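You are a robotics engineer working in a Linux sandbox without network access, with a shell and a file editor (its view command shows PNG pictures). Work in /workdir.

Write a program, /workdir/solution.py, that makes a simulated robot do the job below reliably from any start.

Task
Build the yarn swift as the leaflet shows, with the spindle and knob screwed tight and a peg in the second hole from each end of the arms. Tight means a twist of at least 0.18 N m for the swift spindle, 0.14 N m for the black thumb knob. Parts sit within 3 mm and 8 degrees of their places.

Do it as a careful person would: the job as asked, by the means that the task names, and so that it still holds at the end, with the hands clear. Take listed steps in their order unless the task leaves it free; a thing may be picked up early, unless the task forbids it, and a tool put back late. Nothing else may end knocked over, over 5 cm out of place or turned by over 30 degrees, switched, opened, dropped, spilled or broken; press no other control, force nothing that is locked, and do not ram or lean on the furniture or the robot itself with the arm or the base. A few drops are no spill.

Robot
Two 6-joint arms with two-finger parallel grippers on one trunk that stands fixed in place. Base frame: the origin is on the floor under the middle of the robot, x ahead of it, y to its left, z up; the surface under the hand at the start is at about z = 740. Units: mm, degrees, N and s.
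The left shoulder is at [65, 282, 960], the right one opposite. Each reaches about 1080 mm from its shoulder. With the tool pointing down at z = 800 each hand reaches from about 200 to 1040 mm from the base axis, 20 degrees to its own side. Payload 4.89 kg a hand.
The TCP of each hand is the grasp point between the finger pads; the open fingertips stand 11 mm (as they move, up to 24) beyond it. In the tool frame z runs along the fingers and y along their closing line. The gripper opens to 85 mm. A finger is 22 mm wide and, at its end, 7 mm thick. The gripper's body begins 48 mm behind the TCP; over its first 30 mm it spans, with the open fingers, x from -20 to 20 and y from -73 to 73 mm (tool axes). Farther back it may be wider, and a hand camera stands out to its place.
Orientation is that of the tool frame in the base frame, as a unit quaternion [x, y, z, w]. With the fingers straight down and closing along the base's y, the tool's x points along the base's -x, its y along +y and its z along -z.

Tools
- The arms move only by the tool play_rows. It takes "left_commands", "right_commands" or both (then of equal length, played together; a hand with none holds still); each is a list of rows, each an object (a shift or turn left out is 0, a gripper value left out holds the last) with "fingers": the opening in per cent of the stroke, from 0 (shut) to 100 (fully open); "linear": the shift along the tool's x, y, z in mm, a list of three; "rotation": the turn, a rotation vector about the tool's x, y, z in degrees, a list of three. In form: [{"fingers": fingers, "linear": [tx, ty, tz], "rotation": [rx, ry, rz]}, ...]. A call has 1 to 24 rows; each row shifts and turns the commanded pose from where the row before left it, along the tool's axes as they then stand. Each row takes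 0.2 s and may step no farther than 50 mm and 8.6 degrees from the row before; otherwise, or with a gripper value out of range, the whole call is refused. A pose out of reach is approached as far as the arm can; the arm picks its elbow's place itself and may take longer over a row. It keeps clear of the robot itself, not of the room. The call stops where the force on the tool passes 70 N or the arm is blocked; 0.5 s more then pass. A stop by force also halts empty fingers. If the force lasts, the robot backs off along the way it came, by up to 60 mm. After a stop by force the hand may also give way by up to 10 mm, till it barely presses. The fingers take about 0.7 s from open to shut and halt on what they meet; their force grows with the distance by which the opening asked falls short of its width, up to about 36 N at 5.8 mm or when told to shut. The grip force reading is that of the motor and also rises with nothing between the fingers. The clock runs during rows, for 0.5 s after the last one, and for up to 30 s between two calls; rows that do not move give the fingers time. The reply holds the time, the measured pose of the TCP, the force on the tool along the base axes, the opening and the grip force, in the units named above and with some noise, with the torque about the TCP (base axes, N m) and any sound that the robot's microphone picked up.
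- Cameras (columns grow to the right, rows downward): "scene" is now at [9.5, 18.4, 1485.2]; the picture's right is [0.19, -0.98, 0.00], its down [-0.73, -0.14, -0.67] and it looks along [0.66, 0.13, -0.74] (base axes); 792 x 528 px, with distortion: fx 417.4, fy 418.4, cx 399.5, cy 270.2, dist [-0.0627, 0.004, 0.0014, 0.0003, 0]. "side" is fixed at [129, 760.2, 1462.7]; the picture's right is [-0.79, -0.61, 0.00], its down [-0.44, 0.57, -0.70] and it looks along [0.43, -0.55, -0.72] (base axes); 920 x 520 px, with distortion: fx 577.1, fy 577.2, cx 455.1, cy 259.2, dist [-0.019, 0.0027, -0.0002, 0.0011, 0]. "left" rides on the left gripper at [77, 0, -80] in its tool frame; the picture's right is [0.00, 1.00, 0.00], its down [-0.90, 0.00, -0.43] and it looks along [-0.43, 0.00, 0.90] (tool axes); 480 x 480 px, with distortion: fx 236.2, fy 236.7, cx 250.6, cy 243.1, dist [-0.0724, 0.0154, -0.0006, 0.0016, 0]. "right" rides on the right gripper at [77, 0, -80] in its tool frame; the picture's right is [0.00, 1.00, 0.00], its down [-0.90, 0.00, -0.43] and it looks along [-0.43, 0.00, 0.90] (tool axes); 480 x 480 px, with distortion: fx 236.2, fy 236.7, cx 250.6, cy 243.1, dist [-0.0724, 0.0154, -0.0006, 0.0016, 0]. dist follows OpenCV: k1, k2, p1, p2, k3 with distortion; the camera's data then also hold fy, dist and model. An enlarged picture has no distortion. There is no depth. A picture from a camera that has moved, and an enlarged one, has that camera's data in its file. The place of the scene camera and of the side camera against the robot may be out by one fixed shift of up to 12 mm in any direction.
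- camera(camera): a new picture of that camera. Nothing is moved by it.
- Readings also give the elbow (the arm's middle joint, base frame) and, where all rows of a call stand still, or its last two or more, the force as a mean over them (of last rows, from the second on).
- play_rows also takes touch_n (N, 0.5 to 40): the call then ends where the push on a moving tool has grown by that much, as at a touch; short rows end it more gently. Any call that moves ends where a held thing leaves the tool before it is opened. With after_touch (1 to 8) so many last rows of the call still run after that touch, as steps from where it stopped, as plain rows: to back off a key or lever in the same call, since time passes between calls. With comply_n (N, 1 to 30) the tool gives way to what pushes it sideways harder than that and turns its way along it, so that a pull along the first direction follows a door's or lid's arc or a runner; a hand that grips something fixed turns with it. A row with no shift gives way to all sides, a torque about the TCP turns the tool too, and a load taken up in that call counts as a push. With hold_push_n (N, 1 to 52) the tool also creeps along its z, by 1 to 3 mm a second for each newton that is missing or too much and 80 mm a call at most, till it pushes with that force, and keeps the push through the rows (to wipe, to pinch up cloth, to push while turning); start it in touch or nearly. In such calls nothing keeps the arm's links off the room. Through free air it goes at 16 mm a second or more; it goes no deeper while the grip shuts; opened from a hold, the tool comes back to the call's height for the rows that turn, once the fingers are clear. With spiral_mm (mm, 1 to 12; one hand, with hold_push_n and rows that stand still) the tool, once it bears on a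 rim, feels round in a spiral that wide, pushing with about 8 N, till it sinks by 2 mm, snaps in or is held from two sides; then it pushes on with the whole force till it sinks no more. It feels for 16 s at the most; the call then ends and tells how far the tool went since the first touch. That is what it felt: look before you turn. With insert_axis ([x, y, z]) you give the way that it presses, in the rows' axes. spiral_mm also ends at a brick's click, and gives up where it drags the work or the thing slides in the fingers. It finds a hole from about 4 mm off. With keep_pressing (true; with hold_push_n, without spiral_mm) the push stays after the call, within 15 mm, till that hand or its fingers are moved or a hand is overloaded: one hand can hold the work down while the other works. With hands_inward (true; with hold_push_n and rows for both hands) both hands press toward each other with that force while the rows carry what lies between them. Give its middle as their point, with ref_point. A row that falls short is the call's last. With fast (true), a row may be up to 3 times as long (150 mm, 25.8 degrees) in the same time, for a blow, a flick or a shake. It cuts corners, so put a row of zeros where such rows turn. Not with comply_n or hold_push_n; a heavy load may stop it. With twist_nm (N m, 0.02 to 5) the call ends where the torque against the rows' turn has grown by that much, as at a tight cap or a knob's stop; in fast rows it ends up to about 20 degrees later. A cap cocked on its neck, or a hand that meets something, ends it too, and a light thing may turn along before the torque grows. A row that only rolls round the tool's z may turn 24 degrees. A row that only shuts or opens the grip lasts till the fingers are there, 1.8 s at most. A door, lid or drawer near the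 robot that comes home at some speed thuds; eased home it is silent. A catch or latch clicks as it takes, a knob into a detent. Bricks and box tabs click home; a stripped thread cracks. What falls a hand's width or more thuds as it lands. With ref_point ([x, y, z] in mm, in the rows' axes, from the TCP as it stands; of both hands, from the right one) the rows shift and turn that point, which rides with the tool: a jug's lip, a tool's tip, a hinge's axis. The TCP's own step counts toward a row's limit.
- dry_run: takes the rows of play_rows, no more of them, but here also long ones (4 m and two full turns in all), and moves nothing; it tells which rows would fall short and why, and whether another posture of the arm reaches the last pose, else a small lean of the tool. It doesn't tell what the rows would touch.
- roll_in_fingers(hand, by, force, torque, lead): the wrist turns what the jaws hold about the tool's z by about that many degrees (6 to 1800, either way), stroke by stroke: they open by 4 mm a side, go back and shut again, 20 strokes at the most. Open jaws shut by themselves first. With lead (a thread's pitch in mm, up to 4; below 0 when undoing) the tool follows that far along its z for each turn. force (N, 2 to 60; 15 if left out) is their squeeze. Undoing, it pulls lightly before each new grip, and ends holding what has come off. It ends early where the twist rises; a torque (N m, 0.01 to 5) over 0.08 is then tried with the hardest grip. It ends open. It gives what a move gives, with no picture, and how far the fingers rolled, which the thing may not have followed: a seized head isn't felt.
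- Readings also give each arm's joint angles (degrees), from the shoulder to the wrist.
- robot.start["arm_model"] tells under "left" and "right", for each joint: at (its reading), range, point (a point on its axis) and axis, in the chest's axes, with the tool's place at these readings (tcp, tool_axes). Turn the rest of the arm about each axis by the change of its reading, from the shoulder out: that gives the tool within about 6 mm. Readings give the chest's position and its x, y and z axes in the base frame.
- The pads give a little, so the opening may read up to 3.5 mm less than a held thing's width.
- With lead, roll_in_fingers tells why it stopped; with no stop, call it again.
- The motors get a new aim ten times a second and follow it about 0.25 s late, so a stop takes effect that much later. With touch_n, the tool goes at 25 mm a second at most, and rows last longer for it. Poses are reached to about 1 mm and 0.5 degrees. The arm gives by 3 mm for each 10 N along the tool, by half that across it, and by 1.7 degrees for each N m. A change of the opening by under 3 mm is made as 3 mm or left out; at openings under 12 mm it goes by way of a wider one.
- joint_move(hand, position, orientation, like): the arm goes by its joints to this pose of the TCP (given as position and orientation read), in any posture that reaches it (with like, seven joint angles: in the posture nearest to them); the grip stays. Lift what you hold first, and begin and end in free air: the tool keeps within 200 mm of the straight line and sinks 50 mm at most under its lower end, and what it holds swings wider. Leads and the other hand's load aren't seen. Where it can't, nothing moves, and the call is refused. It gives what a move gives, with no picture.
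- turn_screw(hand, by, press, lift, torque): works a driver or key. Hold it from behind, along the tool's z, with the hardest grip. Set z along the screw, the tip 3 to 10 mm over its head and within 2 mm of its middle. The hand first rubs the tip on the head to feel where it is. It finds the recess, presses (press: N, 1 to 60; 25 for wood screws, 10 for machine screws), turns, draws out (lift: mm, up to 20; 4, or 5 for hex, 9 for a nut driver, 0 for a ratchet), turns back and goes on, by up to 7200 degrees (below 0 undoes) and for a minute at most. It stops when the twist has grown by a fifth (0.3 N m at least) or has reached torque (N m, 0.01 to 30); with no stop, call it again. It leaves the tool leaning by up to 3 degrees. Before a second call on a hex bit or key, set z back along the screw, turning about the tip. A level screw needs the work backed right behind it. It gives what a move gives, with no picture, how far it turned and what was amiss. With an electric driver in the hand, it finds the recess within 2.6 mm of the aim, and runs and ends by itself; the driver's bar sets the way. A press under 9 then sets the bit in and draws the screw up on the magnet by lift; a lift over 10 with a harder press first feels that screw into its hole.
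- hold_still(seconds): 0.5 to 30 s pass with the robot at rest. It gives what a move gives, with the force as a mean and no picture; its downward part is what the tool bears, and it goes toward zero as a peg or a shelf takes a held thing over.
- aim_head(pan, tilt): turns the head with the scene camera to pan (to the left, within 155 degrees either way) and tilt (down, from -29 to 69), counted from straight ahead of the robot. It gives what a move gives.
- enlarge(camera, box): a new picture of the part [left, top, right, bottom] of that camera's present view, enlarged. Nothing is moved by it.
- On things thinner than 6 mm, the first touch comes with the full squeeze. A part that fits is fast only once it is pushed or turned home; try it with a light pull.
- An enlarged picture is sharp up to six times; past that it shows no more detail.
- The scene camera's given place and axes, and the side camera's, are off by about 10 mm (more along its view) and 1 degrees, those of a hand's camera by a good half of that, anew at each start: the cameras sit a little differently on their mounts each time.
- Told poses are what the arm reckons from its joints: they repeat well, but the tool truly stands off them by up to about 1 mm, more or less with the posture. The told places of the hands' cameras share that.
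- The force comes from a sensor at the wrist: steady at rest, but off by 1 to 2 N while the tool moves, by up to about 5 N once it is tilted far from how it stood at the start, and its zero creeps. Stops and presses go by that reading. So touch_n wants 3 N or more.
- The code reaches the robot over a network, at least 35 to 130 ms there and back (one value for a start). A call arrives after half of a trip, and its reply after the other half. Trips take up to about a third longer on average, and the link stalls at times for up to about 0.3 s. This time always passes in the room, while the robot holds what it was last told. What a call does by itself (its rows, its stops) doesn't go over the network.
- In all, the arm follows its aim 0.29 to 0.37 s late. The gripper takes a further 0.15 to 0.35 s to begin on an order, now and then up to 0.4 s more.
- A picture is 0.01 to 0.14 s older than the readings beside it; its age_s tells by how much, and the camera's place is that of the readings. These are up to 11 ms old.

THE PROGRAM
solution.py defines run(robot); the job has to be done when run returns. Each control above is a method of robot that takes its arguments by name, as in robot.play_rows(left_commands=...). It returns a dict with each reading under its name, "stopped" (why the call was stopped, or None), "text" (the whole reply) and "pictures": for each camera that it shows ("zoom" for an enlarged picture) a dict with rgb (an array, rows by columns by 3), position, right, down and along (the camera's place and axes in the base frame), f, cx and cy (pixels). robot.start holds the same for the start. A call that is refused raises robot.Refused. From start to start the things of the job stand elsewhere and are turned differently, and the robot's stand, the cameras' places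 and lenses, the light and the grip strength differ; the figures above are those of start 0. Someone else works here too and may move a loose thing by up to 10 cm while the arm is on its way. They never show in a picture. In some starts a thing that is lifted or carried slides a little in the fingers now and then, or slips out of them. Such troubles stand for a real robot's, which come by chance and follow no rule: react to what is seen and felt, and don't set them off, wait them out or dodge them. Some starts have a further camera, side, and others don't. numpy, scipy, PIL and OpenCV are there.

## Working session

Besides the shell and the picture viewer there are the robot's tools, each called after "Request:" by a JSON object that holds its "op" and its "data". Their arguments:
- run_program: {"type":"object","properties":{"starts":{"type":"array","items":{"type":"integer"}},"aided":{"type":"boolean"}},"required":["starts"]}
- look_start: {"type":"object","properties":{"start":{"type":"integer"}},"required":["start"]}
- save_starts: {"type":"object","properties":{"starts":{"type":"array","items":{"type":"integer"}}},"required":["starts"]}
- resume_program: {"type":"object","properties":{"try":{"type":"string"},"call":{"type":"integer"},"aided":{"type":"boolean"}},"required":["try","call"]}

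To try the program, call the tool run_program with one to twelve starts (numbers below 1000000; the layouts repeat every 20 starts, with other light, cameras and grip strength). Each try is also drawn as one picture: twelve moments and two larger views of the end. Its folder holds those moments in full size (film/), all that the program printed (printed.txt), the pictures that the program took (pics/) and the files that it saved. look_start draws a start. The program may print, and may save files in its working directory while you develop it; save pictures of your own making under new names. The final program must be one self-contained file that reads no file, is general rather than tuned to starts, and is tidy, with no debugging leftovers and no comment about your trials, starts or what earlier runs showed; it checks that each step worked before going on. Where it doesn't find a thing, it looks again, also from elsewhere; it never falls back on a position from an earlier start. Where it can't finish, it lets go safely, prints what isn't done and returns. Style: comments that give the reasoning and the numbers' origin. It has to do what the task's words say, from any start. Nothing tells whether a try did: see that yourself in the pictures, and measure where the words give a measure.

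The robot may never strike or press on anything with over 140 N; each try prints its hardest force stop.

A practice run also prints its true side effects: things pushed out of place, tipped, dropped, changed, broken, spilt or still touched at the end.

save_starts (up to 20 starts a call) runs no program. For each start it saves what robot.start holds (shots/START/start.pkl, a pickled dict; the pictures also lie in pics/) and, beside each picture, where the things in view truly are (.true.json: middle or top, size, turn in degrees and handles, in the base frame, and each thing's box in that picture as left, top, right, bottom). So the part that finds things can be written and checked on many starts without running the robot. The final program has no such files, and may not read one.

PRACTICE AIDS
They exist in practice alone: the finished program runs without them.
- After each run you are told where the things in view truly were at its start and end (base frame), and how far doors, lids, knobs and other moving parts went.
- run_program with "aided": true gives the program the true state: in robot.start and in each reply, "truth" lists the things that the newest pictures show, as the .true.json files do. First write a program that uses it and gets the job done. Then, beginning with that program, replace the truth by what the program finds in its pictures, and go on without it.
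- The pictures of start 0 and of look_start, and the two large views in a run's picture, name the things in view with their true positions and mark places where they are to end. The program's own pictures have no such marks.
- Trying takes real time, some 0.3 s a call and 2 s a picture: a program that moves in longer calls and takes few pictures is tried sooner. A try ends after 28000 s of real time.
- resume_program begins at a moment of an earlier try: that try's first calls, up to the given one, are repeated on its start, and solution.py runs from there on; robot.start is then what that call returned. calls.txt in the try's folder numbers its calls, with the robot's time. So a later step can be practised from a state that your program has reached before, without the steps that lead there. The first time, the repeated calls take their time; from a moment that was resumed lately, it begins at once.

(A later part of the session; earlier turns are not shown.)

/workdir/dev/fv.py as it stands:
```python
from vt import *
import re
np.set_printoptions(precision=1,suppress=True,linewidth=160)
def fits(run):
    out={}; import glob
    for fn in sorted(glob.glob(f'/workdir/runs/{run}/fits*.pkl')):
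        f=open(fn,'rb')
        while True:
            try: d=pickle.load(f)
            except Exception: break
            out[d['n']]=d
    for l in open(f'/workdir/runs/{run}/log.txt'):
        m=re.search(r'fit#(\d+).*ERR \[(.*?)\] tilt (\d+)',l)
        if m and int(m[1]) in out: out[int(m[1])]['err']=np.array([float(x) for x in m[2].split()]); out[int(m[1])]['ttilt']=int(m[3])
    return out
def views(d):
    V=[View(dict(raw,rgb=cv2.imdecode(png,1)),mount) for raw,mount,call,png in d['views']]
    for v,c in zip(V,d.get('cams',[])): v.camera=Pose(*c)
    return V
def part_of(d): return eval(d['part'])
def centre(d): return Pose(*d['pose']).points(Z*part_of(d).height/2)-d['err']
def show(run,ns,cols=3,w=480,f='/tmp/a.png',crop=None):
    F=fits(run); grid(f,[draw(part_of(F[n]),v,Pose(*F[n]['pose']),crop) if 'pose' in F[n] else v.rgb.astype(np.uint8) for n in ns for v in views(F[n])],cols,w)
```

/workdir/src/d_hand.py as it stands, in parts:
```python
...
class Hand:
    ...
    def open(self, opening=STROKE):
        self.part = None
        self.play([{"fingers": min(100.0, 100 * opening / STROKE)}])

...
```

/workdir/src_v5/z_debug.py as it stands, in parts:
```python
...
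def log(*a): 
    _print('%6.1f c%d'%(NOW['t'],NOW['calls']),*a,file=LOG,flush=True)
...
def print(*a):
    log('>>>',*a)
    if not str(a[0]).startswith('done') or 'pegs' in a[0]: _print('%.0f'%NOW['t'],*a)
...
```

```bash
cd /workdir/dev; python3 - <<'E'
from fv import *
show('044_start51',[68,126,63],cols=3,w=380,crop=1)
F=fits('044_start51')
for n in (63,68,73,83,90,95,126,154): print(n,[ (v[0].get('age_s'),np.round(v[0]['position'])) for v in F[n]['views']])
E
```

```text
63 [(0.114, array([ 548., -188.,  965.])), (0.109, array([549., -61., 966.]))]
68 [(0.115, array([ 622.,   73., 1004.])), (0.115, array([ 607.,  190., 1002.]))]
73 [(0.095, array([ 623.,   73., 1004.])), (0.119, array([ 606.,  190., 1003.]))]
83 [(0.118, array([ 620.,   74., 1004.])), (0.101, array([ 607.,  190., 1003.]))]
90 [(0.119, array([ 621.,   74., 1020.])), (0.109, array([ 603.,  188., 1019.]))]
95 [(0.12, array([ 622.,   74., 1019.])), (0.11, array([ 602.,  188., 1018.]))]
126 [(0.11, array([ 598.,  180., 1047.])), (0.12, array([ 621.,   73., 1046.]))]
154 [(0.108, array([ 598.,  181., 1047.])), (0.098, array([ 618.,   74., 1047.]))]
```

View /tmp/a.png

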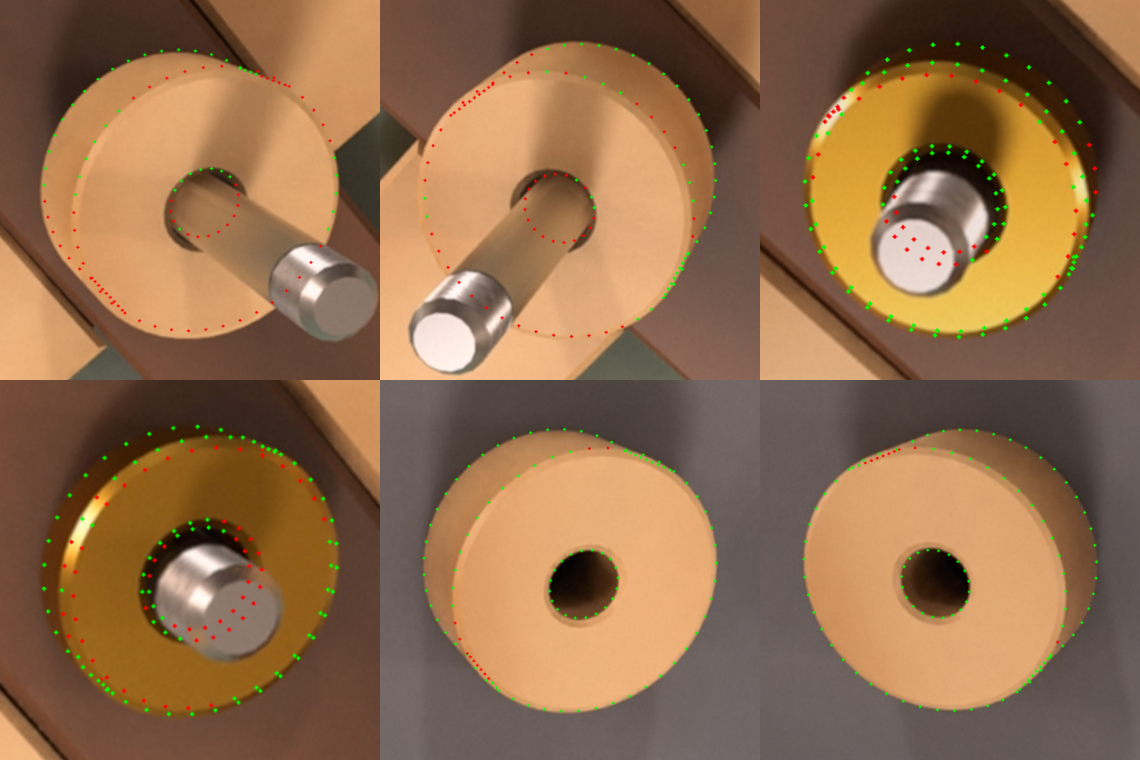

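```bash
cd /workdir; cat dev/tw.py | head -20; grep -v "spot\|survey" runs/044_start50/log.txt | awk '$1>1095 && $1<1210' | cut -c1-170 | sed 's/  */ /g' | grep -v "watch" | head -70
```

```text
import re,sys,glob,numpy as np
for f in sorted(sum((glob.glob(f'runs/{r}*/log.txt') for r in sys.argv[1:]),[])):
    L=open(f).read().split('\n'); cur=None
    for i,l in enumerate(L):
        if 'feel [' in l and 'shut w' in L[min(i+1,len(L)-1)]: cur=[]; w=L[i+1].split('shut w')[1].split()[0]
        m=re.search(r'r \{\}  p \[(.*?)\] yaw (\S+) F \[(.*?)\] Tz (\S+) w (\S+)',l)
        if m and cur is not None: cur.append((float(m[1].split()[2]),float(m[2]),float(m[3].split()[2]),float(m[4])))
        if 'yaws' in l and cur:
            print(f[5:-8],'w',w,'turn %.0f'%(cur[0][1]-cur[-1][1]),'sink %.1f'%(cur[0][0]-cur[-1][0]),'Fz %.0f'%np.mean([c[2] for c in cur]),' '.join('%d'%(100*c[3]) for c in cur),'|',re.findall(r'-?\d+\.0',l.split('yaws')[1])[::2],L[i+1].split('>>>')[-1][:40] if '>>>' in L[i+1] else L[i+2].split('>>>')[-1][:40]); cur=None
1100.6 c736 fit#166 measure_loose peg q 0.87 [ 860.2 -424.9 746.7] tilt 0.0 yaw 0.0 d [ 1.4 1.1 -0.3] | ERR [ 0.2 0.1 -0.3] tilt 0
1100.6 c736 grasp right peg [ 860.2 -424.9 747. ] tilt 0.0 yaw 0.0 tool yaw -0 pitch 0 open 33.5 room 8.0
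1104.5 c739 fit#167 pick peg q 0.92 [ 860. -425. 747.] tilt 0.0 yaw 0.0 d [-0.2 -0.1 0. ] | ERR [-0. -0. 0.] tilt 0
1112.2 c743 shut w 15.5 [ 860. -424.7 817.4]
1114.7 c745 fit#168 <genexpr> peg q 0.67 [ 860.8 -424.6 829. ] tilt 0.6 yaw 0.0 d [ 0.7 0.9 -0.5] | ERR [ 0.8 -0.2 -3. ] tilt 1
1114.7 c745 fit#169 <genexpr> peg q 0.65 [ 863.3 -424.8 823.6] tilt 2.1 yaw -0.0 d [ 3.3 0.9 27.1] | ERR [ 1.5 -0.1 -8.5] tilt 1
1122.0 c749 fit#170 <genexpr> peg q 0.67 [603.5 -88.6 900.5] tilt 1.3 yaw 0.4 d [-0.7 0.9 2.1] | ERR [ 0.2 -0.7 -0.5] tilt 1
1122.0 c749 fit#171 <genexpr> peg q 0.60 [607.4 -88.9 892.5] tilt 2.1 yaw 0.3 d [ 3.1 0.6 27.1] | ERR [ 1.5 -0.5 -8.6] tilt 1
1123.6 c751 fit#172 aim peg hole q 0.49 [606.5 -87.9 829. ] tilt 0.0 yaw 0.0 d [ 1.9 -0.1 0. ] | ERR [-0.4 0. ]
1123.6 c752 held [ 0.7 0.7 70.3] axis [-0.2 -0.6]
1129.2 c756 land off [-0.2 -0.1 0.1]
1129.2 c757 fit#178 neighbour peg hole q 0.63 [631.4 -65.1 829.6] tilt 0.0 yaw 43.1 d [ 1.6 0.2 -0. ] | ERR [24.5 22.8]
1130.8 c758 lower 824.8 off [ 0.1 0.7 -0.1] [-1.7 -1.1 -0.1]
1130.8 c759 fit#179 neighbour peg hole q 0.63 [631.3 -65.1 828. ] tilt 0.0 yaw 43.1 d [-0.1 -0. -1.6] | ERR [24.4 22.8]
1132.6 c760 TEXT ['heard: thud, thud']
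1132.6 c760 lower 827.0 off [ 0.4 0.7 -0.3] [-0.5 -0.6 -0.8]
1132.6 c760 >>> the peg catches in its hole; trying again
1134.3 c761 TEXT ['heard: thud']
1134.3 c761 lower 831.0 off [0.1 0.9 0.4] [-0.4 -0.5 -1.2]
1135.6 c762 lower 843.0 off [ 0.3 0.7 -0.3] [-0.3 -0.6 -1.3]
1136.5 c764 fit#180 aim peg hole q 0.16 [606.6 -92.7 829. ] tilt 0.0 yaw 0.0 d [ 2. -4.9 0. ] | ERR [-9.4 3.9]
1140.6 c768 fit#181 check pale arm q 0.55 [699.1 -1.2 811. ] tilt 0.0 yaw 49.4 d [ 1. -0.9 0. ] | ERR [-0.9 -1.2 0. ] tilt 0 dyaw 0.4
1143.0 c770 fit#182 <genexpr> peg q 0.69 [615.4 -99.2 899.6] tilt 0.7 yaw 0.5 d [ 0.4 -0.9 1.4] | ERR [-0.2 -0.7 -0.4] tilt 1
1143.0 c770 fit#183 <genexpr> peg q 0.65 [618.8 -99.4 892.3] tilt 2.3 yaw 0.5 d [ 3.9 -1. 27.1] | ERR [ 0.7 -0.8 -7.8] tilt 1
1144.7 c772 fit#184 aim peg hole q 0.58 [615.9 -97.4 829. ] tilt 0.0 yaw 0.0 d [0.1 1. 0. ] | ERR [-0.1 -0.8]
1144.7 c773 held [ 1.2 0.4 70.6] axis [-0.4 -0.5]
1154.5 c781 land off [-0. -0.1 0.2]
1154.5 c782 fit#190 neighbour peg hole q 0.64 [639. -73.2 828.8] tilt 0.0 yaw 49.4 d [ 0.4 0.1 -0.6] | ERR [23. 23.4]
1156.1 c783 lower 824.8 off [-0. 0. 0.] [-0.7 -1. -0.4]
1156.1 c784 fit#191 neighbour peg hole q 0.64 [638.9 -73.3 829. ] tilt 0.0 yaw 49.4 d [-0.1 -0. 0.1] | ERR [22.9 23.3]
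1157.3 c785 lower 821.0 off [ 0.1 0. -0.5] [ 0.2 -0.3 -0.3]
1157.3 c786 fit#192 neighbour peg hole q 0.64 [638.9 -73.3 829. ] tilt 0.0 yaw 49.4 d [-0.1 -0. 0.1] | ERR [22.9 23.3]
1158.5 c787 lower 817.4 off [0.1 0. 0.1] [-0.5 -0.8 -1. ]
1158.5 c788 fit#193 neighbour peg hole q 0.64 [638.9 -73.3 829. ] tilt 0.0 yaw 49.4 d [-0.1 -0. 0.1] | ERR [22.9 23.3]
1159.8 c789 lower 814.0 off [-0.1 0. 0.1] [ 0.3 0.6 -1. ]
1159.8 c790 fit#194 neighbour peg hole q 0.63 [638.9 -73.3 829. ] tilt 0.0 yaw 49.4 d [-0.1 -0. 0.1] | ERR [22.9 23.3]
1164.9 c795 fit#195 peg_is_in peg q 0.86 [617. -98.3 813.2] tilt 0.0 yaw -0.0 d [-0.2 0.1 -0.3] | ERR [ 0.9 -1.3 0.2] tilt 0
1164.9 c796 fit#196 peg_is_in peg q 0.86 [617.3 -98.3 813.2] tilt 0.0 yaw 0.0 d [ 0.1 0.1 -0.3] | ERR [ 1.3 -1.3 0.2] tilt 0
1171.5 c799 fit#197 check dark arm q 0.50 [699.7 -0.6 811. ] tilt 0.0 yaw 140.5 d [0.7 0.6 0. ] | ERR [-0.3 -0.6 0. ] tilt 0 dyaw 0.5
1171.5 c801 fit#198 check dark arm q 0.51 [699.9 -0.7 811. ] tilt 0.0 yaw 140.5 d [ 0.2 -0.1 0. ] | ERR [-0.1 -0.7 0. ] tilt 0 dyaw 0.5
1171.5 c802 fit#199 check pale arm q 0.51 [699.2 -0.9 811. ] tilt 0.0 yaw 49.4 d [-0.8 -0.2 0. ] | ERR [-0.8 -0.9 0. ] tilt 0 dyaw 0.4
1181.9 c807 shut w 34.0 [741.2 -35.8 839. ]
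1185.9 c810 MOVED -5.228242350317856 0
1187.8 c812 fit#200 check dark arm q 0.52 [699.8 -0.9 811. ] tilt 0.0 yaw 134.1 d [0.6 0. 0. ] | ERR [-0.2 -0.9 0. ] tilt 0 dyaw 0.1
1187.8 c814 fit#201 check dark arm q 0.52 [699.7 -0.8 811. ] tilt 0.0 yaw 134.1 d [-0.1 0.1 0. ] | ERR [-0.3 -0.8 0. ] tilt 0 dyaw 0.1
1187.8 c815 fit#202 check pale arm q 0.51 [699.1 -1. 811. ] tilt 0.0 yaw 45.3 d [-0.6 -0.2 0. ] | ERR [-0.9 -1. 0. ] tilt 0 dyaw 0.3
1197.8 c819 fit#203 peg_is_in peg q 0.18 [791.4 87.6 820.3] tilt 2.9 yaw 1.0 d [ 1. -2.4 6.8] | ERR [ 20. 172.7 0.2] tilt 19
1204.8 c823 fit#204 peg_is_in peg q 0.04 [791.6 92. 822.2] tilt 11.7 yaw -0.6 d [2.6 2.1 9.2] | ERR [ 10.2 169.4 1.1] tilt 19
1204.8 c823 >>> a peg has come out of its hole
1209.3 c826 fit#205 peg_is_in peg q 0.18 [604.3 88.4 820.5] tilt 0.3 yaw 0.1 d [-7. -2.4 7. ] | ERR [ -5.4 179.4 7.5] tilt 0
```

```bash
cd /workdir; cat > dev/pg.py <<'E'
import re,sys,glob,numpy as np
np.set_printoptions(precision=1,suppress=True)
def vec(s): return np.array([float(x) for x in s.split()])
for f in sorted(sum((glob.glob(f'runs/{r}*/log.txt') for r in sys.argv[1:]),[])):
    on=False; cur=None; c=None
    def flush():
        global cur
        if cur and cur['lo']:
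            u=cur['h']-c; u/=np.linalg.norm(u); t=np.array([-u[1],u[0]])
            print(f[5:-8].replace('_start','.'),'hd %4.0f'%np.degrees(np.arctan2(u[1],u[0])),'q',' '.join(cur['q']),'off(out,t)',' '.join('%4.1f,%4.1f'%(o[:2]@u,o[:2]@t) for o in [cur['land']]+cur['lo'][:2]),'sag',' '.join('%.1f'%s for s in cur['sag'][1:5]),cur['note'])
        cur=None
    for l in open(f):
        m=re.search(r'check dark arm q \S+ \[(.*?)\]',l)
        if m: c=vec(m[1])[:2]
        m=re.search(r'aim peg hole q (\S+) \[(.*?)\]',l)
        if m: flush(); cur=dict(h=vec(m[2])[:2],q=[m[1][2:]],lo=[],sag=[],note='',land=np.zeros(3))
        if not cur: continue
        if m:=re.search(r'watch peg( hole)? q (\S+)',l): cur['q'].append(m[2][2:])
        if m:=re.search(r'land off \[(.*?)\]',l): cur['land']=vec(m[1])
        if m:=re.search(r'lower \S+ off \[(.*?)\]',l): cur['lo'].append(vec(m[1]))
        if m:=re.search(r'neighbour.* d \[(.*?)\]',l): cur['sag'].append(-vec(m[1])[2])
        if 'catches' in l: cur['note']+=' CATCH'
        if 'thud' in l: cur['note']+=' thud'
    flush()
E
python3 dev/pg.py 044 039
```

```text
039.1 hd   30 q 66 53 71 66 70 66 off(out,t)  0.0,-0.1  0.1,-0.0  0.0,-0.1 sag 0.0 0.0 0.0 0.0 
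039.1 hd  120 q 59 58 65 67 65 67 off(out,t) -0.0,-0.1 -0.4,-0.1  0.1,-0.3 sag -0.1 -0.0 -0.1 -0.0 
039.1 hd  -60 q 67 52 72 68 72 68 off(out,t)  0.1,-0.2  0.1, 0.3  0.1,-0.2 sag 0.0 0.0 0.0 0.0 
039.1 hd -151 q 66 51 76 68 76 68 off(out,t) -0.2, 0.2 -0.2, 0.2 -0.3, 0.4 sag 1.3  CATCH
039.1 hd -151 q 66 53 74 65 73 65 off(out,t) -0.0,-0.2 -0.7, 0.3 -0.8, 0.1 sag -0.0 -0.0 -0.0 -0.1 
039.7 hd   38 q 52 60 69 64 69 62 off(out,t)  0.2, 0.5  0.1, 0.3  0.2,-0.1 sag 0.1 0.1 0.1 0.1 
039.7 hd  129 q 55 58 62 68 62 67 off(out,t) -0.2, 0.1 -0.1, 0.1 -0.2,-0.2 sag -0.0 0.1 0.0 0.1 
039.7 hd  -51 q 64 58 74 66 74 65 off(out,t) -0.1, 0.2 -0.2, 0.3 -0.1, 0.5 sag 0.0 -0.0 0.0 -0.0 
039.7 hd -143 q 53 61 77 60 77 60 off(out,t)  0.2, 0.2 -0.3, 0.4 -0.3, 0.3 sag 0.1 0.1 0.0 -0.1 
044.17 hd   43 q 51 53 61 78 62 78 off(out,t)  0.4,-0.3  0.4,-0.3  0.2,-0.3 sag 0.6 0.1 0.2 0.1 
044.17 hd  132 q 46 59 65 61 66 61 off(out,t) -0.1,-0.1 -0.2,-0.4 -0.3,-0.3 sag 0.0 -0.0 -0.0 0.0 
044.17 hd  -47 q 56 57 71 63 71 63 off(out,t) -0.1, 0.2 -0.2, 0.3 -0.3, 0.3 sag -0.1 -0.0 -0.0 -0.1 
044.17 hd -138 q 66 55 77 70 76 70 off(out,t)  0.0,-0.1  0.1,-0.1  0.0,-0.3 sag 0.0 0.0 0.0 0.0 
044.18 hd   44 q 47 54 69 65 69 67 off(out,t) -0.1,-0.1 -0.1,-0.1 -0.6,-0.4 sag -0.0 0.0 0.0 -0.0 
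044.18 hd  134 q 50 55 59 71 58 72 off(out,t) -0.2,-0.1 -0.1,-0.0 -0.3,-0.1 sag 0.1 0.1 0.1 0.1 
044.18 hd  -46 q 60 50 72 72 72 72 off(out,t) -0.1,-0.0 -0.3,-0.3 -0.2,-0.1 sag 0.1 0.1 0.1 0.1 
044.18 hd -136 q 48 54 78 60 79 63 off(out,t)  0.1, 0.1 -0.0, 0.1  0.2, 0.1 sag 0.1 0.1 0.1 0.1 
044.40 hd   43 q 53 57 70 71 70 70 off(out,t)  0.1, 0.1  0.1,-0.1 -0.1,-0.1 sag 0.1 0.1 -0.0 0.1 
044.40 hd  134 q 61 57 61 68 61 68 off(out,t) -0.1,-0.1 -0.3,-0.2 -0.2, 0.1 sag -0.2 -0.2 -0.2 -0.2 
044.40 hd  -46 q 62 54 74 67 74 67 off(out,t)  0.1,-0.1  0.3, 0.5  0.3, 0.0 sag -0.2 -0.1 -0.0 -0.1 
044.40 hd -137 q 49 58 79 69 79 69 off(out,t)  0.1,-0.1  0.2, 0.4  0.1, 0.4 sag -0.1 -0.1 -0.1 0.0 
044.48 hd   42 q 62 56 61 68 62 68 off(out,t) -0.2,-0.1 -0.6,-0.2  0.0,-0.1 sag -0.1 -0.1 -0.1 -0.1 
044.48 hd  133 q 64 57 63 73 62 73 off(out,t) -0.1,-0.2  0.0,-0.3  0.0,-0.3 sag 0.1 0.2 0.1 0.2 
044.48 hd  -46 q 61 54 72 72 72 72 off(out,t)  0.3, 0.0  0.3, 0.1  0.4, 0.0 sag 1.5  CATCH
044.48 hd  -46 q 61 53 73 72 73 72 off(out,t)  0.1, 0.0  0.4, 0.1  0.4, 0.1 sag 0.1 0.0 -0.0 -0.0 
044.48 hd -138 q 67 57 76 70 78 70 off(out,t)  0.1, 0.1  0.1, 0.2 -0.0, 0.1 sag -0.0 0.0 0.0 0.0 
044.49 hd   44 q 55 55 69 71 69 71 off(out,t)  0.1, 0.2  0.1, 0.3  0.1, 0.3 sag 0.0 0.1 0.0 -0.0 
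044.49 hd  134 q 54 51 63 73 64 73 off(out,t) -0.2, 0.1  0.0, 0.0  0.0, 0.0 sag 0.0 0.0 0.0 0.0 
044.49 hd  -45 q 62 50 71 70 71 69 off(out,t)  0.6, 0.3  0.4, 0.3  0.3, 0.3 sag 0.8  CATCH
044.49 hd  -45 q 62 49 72 74 73 74 off(out,t)  0.0, 0.1 -0.0,-0.1 -0.1, 0.1 sag -0.0 -0.0 -0.0 -0.0 
044.49 hd -136 q 50 56 77 70 78 70 off(out,t)  0.1,-0.2 -0.0, 0.1  0.0, 0.0 sag 0.0 0.1 0.0 0.1 
044.50 hd   43 q 50 59 67 67 67 67 off(out,t)  0.1, 0.1  0.3,-0.1  0.3, 0.0 sag 0.0 -0.1 -0.0 -0.0 
044.50 hd  134 q 60 57 61 67 62 67 off(out,t) -0.1,-0.0 -0.1,-0.1 -0.3,-0.0 sag 0.0 -0.0 0.0 0.1 
044.50 hd  -46 q 52 61 75 70 75 70 off(out,t)  0.1,-0.2 -0.1, 0.1  0.1, 0.4 sag -0.5 -0.4 -0.3 -0.4 
044.50 hd -136 q 49 61 77 59 77 59 off(out,t)  0.2,-0.1 -0.6,-0.4 -0.8,-0.2 sag 1.6  thud CATCH thud
044.50 hd -131 q 58 61 77 70 77 71 off(out,t)  0.1, 0.1  0.0, 0.0 -0.1, 0.1 sag -0.1 -0.1 -0.1 -0.1 
044.50 hd   45 q 62 59 65 47 65 47 off(out,t) -0.1,-0.1 -0.3,-0.3 -0.1,-0.2 sag 0.0 0.0 0.1 0.0 
044.50 hd  112 q 75 61 52 52 51 54 off(out,t) -0.1, 0.1 -0.0,-0.1  0.0, 0.1 sag 0.1 0.0 0.1 -0.0 
044.51 hd   42 q 59 51 59 66 59 70 off(out,t)  0.1,-0.2 -0.1,-0.9  0.0,-0.8 sag 2.4  CATCH
044.51 hd   42 q 59 52 57 69 58 71 off(out,t) -0.1, 0.2 -0.2, 0.4 -0.2, 0.3 sag -0.1 -0.2 -0.2 -0.2 
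044.51 hd  133 q 43 57 74 59 74 59 off(out,t)  0.8, 0.4  0.4, 0.1  0.2, 0.4 sag 0.0 0.0 -0.1 0.1 
044.51 hd  -47 q 50 55 74 64 74 65 off(out,t)  0.0,-0.1  0.1,-0.1 -0.1,-0.5 sag -0.2 -0.2 -0.2 -0.1 
044.51 hd -138 q 50 54 78 64 77 64 off(out,t)  0.2, 0.1  0.7, 0.0  0.6,-0.0 sag -0.0 -0.1 -0.1 -0.1 
044.52 hd   44 q 56 59 66 65 66 65 off(out,t) -0.1,-0.3 -0.3,-0.4 -0.2,-0.2 sag -0.1 0.0 -0.0 0.0 
044.52 hd  135 q 64 55 55 68 55 67 off(out,t)  0.2,-0.1  0.4,-0.2  0.3,-0.1 sag 0.5 0.3 0.3 0.3 
044.52 hd  -45 q 60 58 73 66 75 66 off(out,t)  0.0, 0.1 -0.1, 0.0  0.1, 0.1 sag 0.0 0.1 -0.0 0.1 
044.52 hd -136 q 52 61 75 68 75 68 off(out,t)  0.2,-0.1  0.2,-0.3  0.0,-0.3 sag -0.0 0.0 0.0 0.0 
044.56 hd   43 q 66 56 56 68 56 68 off(out,t)  0.1, 0.0  0.6,-0.1  0.4,-0.1 sag 2.6  CATCH
044.56 hd   43 q 62 55 58 67 57 67 off(out,t)  0.3, 0.7 -0.1, 0.2  0.4, 0.0 sag 0.3 0.2 0.2 0.1 
044.56 hd  133 q 55 61 63 68 63 68 off(out,t)  0.0, 0.0 -0.1,-0.1 -0.3,-0.0 sag -0.0 -0.1 -0.1 -0.1 
044.56 hd  -46 q 63 58 75 66 75 66 off(out,t) -0.1, 0.1  0.1,-0.1  0.0, 0.0 sag 0.0 0.1 0.1 0.1 
044.56 hd -137 q 68 55 79 68 80 68 off(out,t)  0.2, 0.1 -0.2, 0.3 -0.3, 0.1 sag 0.0 0.0 0.0 0.0 
044.59 hd   44 q 52 56 65 74 65 75 off(out,t) -0.1, 0.1  0.5, 0.1  0.3, 0.0 sag 0.2 -0.0 -0.1 -0.1 
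044.59 hd  135 q 67 57 61 72 61 73 off(out,t) -0.6, 0.1 -0.6, 0.1 -0.4, 0.3 sag 0.1 0.1 0.1 0.1 
044.59 hd  -44 q 61 52 75 72 76 72 off(out,t) -0.1,-0.4  0.3, 0.1  0.3, 0.1 sag 0.1 0.1 0.1 0.1 
044.59 hd -136 q 56 58 76 71 76 71 off(out,t)  0.1, 0.0  0.6,-0.2  0.5,-0.1 sag 0.1 0.0 -0.0 0.1 
```

```bash
cd /workdir; cat > dev/pg2.py <<'E'
import re,sys,glob,numpy as np
np.set_printoptions(precision=2,suppress=True,linewidth=200)
def vec(s): return np.array([float(x) for x in s.split()])
R=[]
for f in sorted(sum((glob.glob(f'runs/{r}*/log.txt') for r in sys.argv[1:]),[])):
    cur=None
    for l in open(f):
        m=re.search(r'aim peg hole q (\S+) \[(.*?)\]',l)
        if m: cur=dict(f=f[5:-8],h=vec(m[2])[:2],o=[],c=int(l.split()[1][1:])); R.append(cur)
        if not cur: continue
        if m:=re.search(r'land off \[(.*?)\]',l): cur['n']=int(l.split()[1][1:])-cur['c']-2
        if m:=re.search(r'(?:land|lower \S+) off \[(.*?)\]',l): cur['o'].append(vec(m[1]))
        if 'catches' in l: cur['o']=cur['o'][:-1]; cur=None
A=[]
for r in R:
    if len(r['o'])<5: continue
    u=r['h']-[60,-420]; d=np.linalg.norm(u); a=np.arctan2(u[1],u[0])-np.arcsin(133/d); u=np.array([np.cos(a),np.sin(a)]); t=np.array([-u[1],u[0]])
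    o=np.array(r['o'][:5]); A.append(np.c_[o[:,:2]@u,o[:,:2]@t,o[:,2]])
    if np.abs(np.diff(A[-1][:,:2],axis=0)).max()>0.42: print(r['f'],'%.0f'%d,r['n'],'rad',A[-1][:,0].round(1),'tan',A[-1][:,1].round(1),'z',A[-1][:,2].round(1))
A=np.array(A); print(len(A),np.bincount([r.get('n',0) for r in R])); print('mean',A.mean(0).T); print('sd',A.std(0).T); print('sd of diff',np.diff(A,axis=1).std(0).T)
E
python3 dev/pg2.py 044 039 038
```

```text
038_start4 787 2 rad [-0.1  0.   0.   0.1 -0.2] tan [ 0.2  0.2  0.   0.3 -0.6] z [-0.2  0.2 -0.1  0.3 -0.2]
038_start4 657 2 rad [-0.1  0.  -0.5 -0.2 -0.2] tan [0.1 0.  0.1 0.1 0.2] z [-0.3 -0.4  0.5  0.2 -0.7]
038_start4 787 6 rad [ 0.1  0.2 -0.  -0.   0.1] tan [ 0.2  0.4 -0.1  0.1  0.3] z [-0.3  0.2 -0.4 -0.1  0.5]
038_start4 657 7 rad [ 0.  -0.4 -0.3 -0.3 -0.2] tan [-0.2  0.  -0.  -0.   0.3] z [-0.6 -0.  -0.1  0.5 -0.2]
038_start4 786 7 rad [-0.4  0.2  0.  -0.1 -0. ] tan [-0.2 -0.2 -0.1 -0.4 -0.2] z [-0.1  0.   0.1  0.6 -0.3]
039_start1 766 1 rad [ 0.1 -0.   0.3  0.2  0.2] tan [-0.1 -0.4 -0.  -0.1 -0.2] z [ 0.5 -0.7  0.1  0.8 -1. ]
039_start1 693 1 rad [-0.2  0.3 -0.2  0.  -0.1] tan [-0.1 -0.1 -0.1  0.   0.2] z [-0.4  0.5 -0.1  0.1 -0.6]
039_start1 598 5 rad [0.  0.7 0.8 0.1 0. ] tan [ 0.2 -0.4 -0.2  0.2  0.2] z [ 0.3 -0.4  0.2 -0.1  0.2]
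039_start7 514 7 rad [-0.1  0.4  0.3  0.5  0.3] tan [-0.3 -0.3 -0.3 -0.2 -0.3] z [ 0.4 -0.1 -0.3  0.3 -0.2]
044_start18 883 5 rad [-0.1 -0.1 -0.6 -0.4 -0.1] tan [-0.2 -0.1 -0.5 -0.2 -0.3] z [ 0.3 -0.2  0.4  0.1  0.1]
044_start40 816 4 rad [-0.1  0.6  0.1  0.2  0.4] tan [-0.2 -0.2 -0.3  0.1  0.1] z [-0.  -0.4  0.3 -0.1  0.1]
044_start40 675 1 rad [-0.2 -0.1 -0.   0.  -0.5] tan [ 0.1 -0.4 -0.4 -0.5  0.1] z [ 0.1 -1.   0.7  0.1 -0.9]
044_start48 850 2 rad [-0.2 -0.5  0.   0.3 -0. ] tan [-0.1 -0.3 -0.1 -0.2 -0.2] z [-0.3 -0.1  0.   0.1 -0.4]
044_start51 835 4 rad [-0.1 -0.  -0.5 -0.4 -0.4] tan [-0.  -0.1 -0.1 -0.  -0.1] z [-0.3 -0.1 -0.6 -0.1  0.4]
044_start51 697 4 rad [-0.2 -0.7 -0.6 -0.5 -0.5] tan [-0.1 -0.2 -0.1 -0.3 -0.3] z [ 0.2 -0.3  0.5 -0.1  0.4]
044_start56 827 7 rad [ 0.1 -0.1  0.4  0.1 -0. ] tan [0.7 0.2 0.1 0.2 0.1] z [ 0.6 -0.4  0.3 -0.2  0.2]
044_start56 571 5 rad [-0.2  0.3  0.3  0.   0.2] tan [-0.1 -0.3 -0.1 -0.4 -0.1] z [ 0.3 -0.1  0.  -0.3 -0.2]
044_start59 882 2 rad [-0.2  0.5  0.3  0.4  0.4] tan [0.1 0.2 0.  0.1 0.1] z [ 0.9  0.  -1.2  0.3  0.2]
044_start59 769 7 rad [-0.4  0.2  0.2  0.1  0.2] tan [-0.1 -0.2 -0.2  0.1 -0.2] z [-0.4 -0.4  0.5  0.   0.3]
044_start59 626 2 rad [-0.1 -0.7 -0.5 -0.5 -0.4] tan [-0.   0.1 -0.  -0.3  0. ] z [-0.3  0.4  0.  -0.6  0.2]
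70 [ 2 15 18  9  7  9  2 16]
mean [[-0.03  0.03  0.02 -0.    0.01]
 [ 0.02 -0.04 -0.03 -0.01 -0.02]
 [ 0.04 -0.07 -0.04  0.02  0.01]]
sd [[0.16 0.26 0.27 0.24 0.22]
 [0.22 0.22 0.2  0.23 0.25]
 [0.37 0.36 0.4  0.35 0.39]]
sd of diff [[0.26 0.22 0.17 0.17]
 [0.19 0.16 0.17 0.19]
 [0.59 0.66 0.59 0.65]]
```

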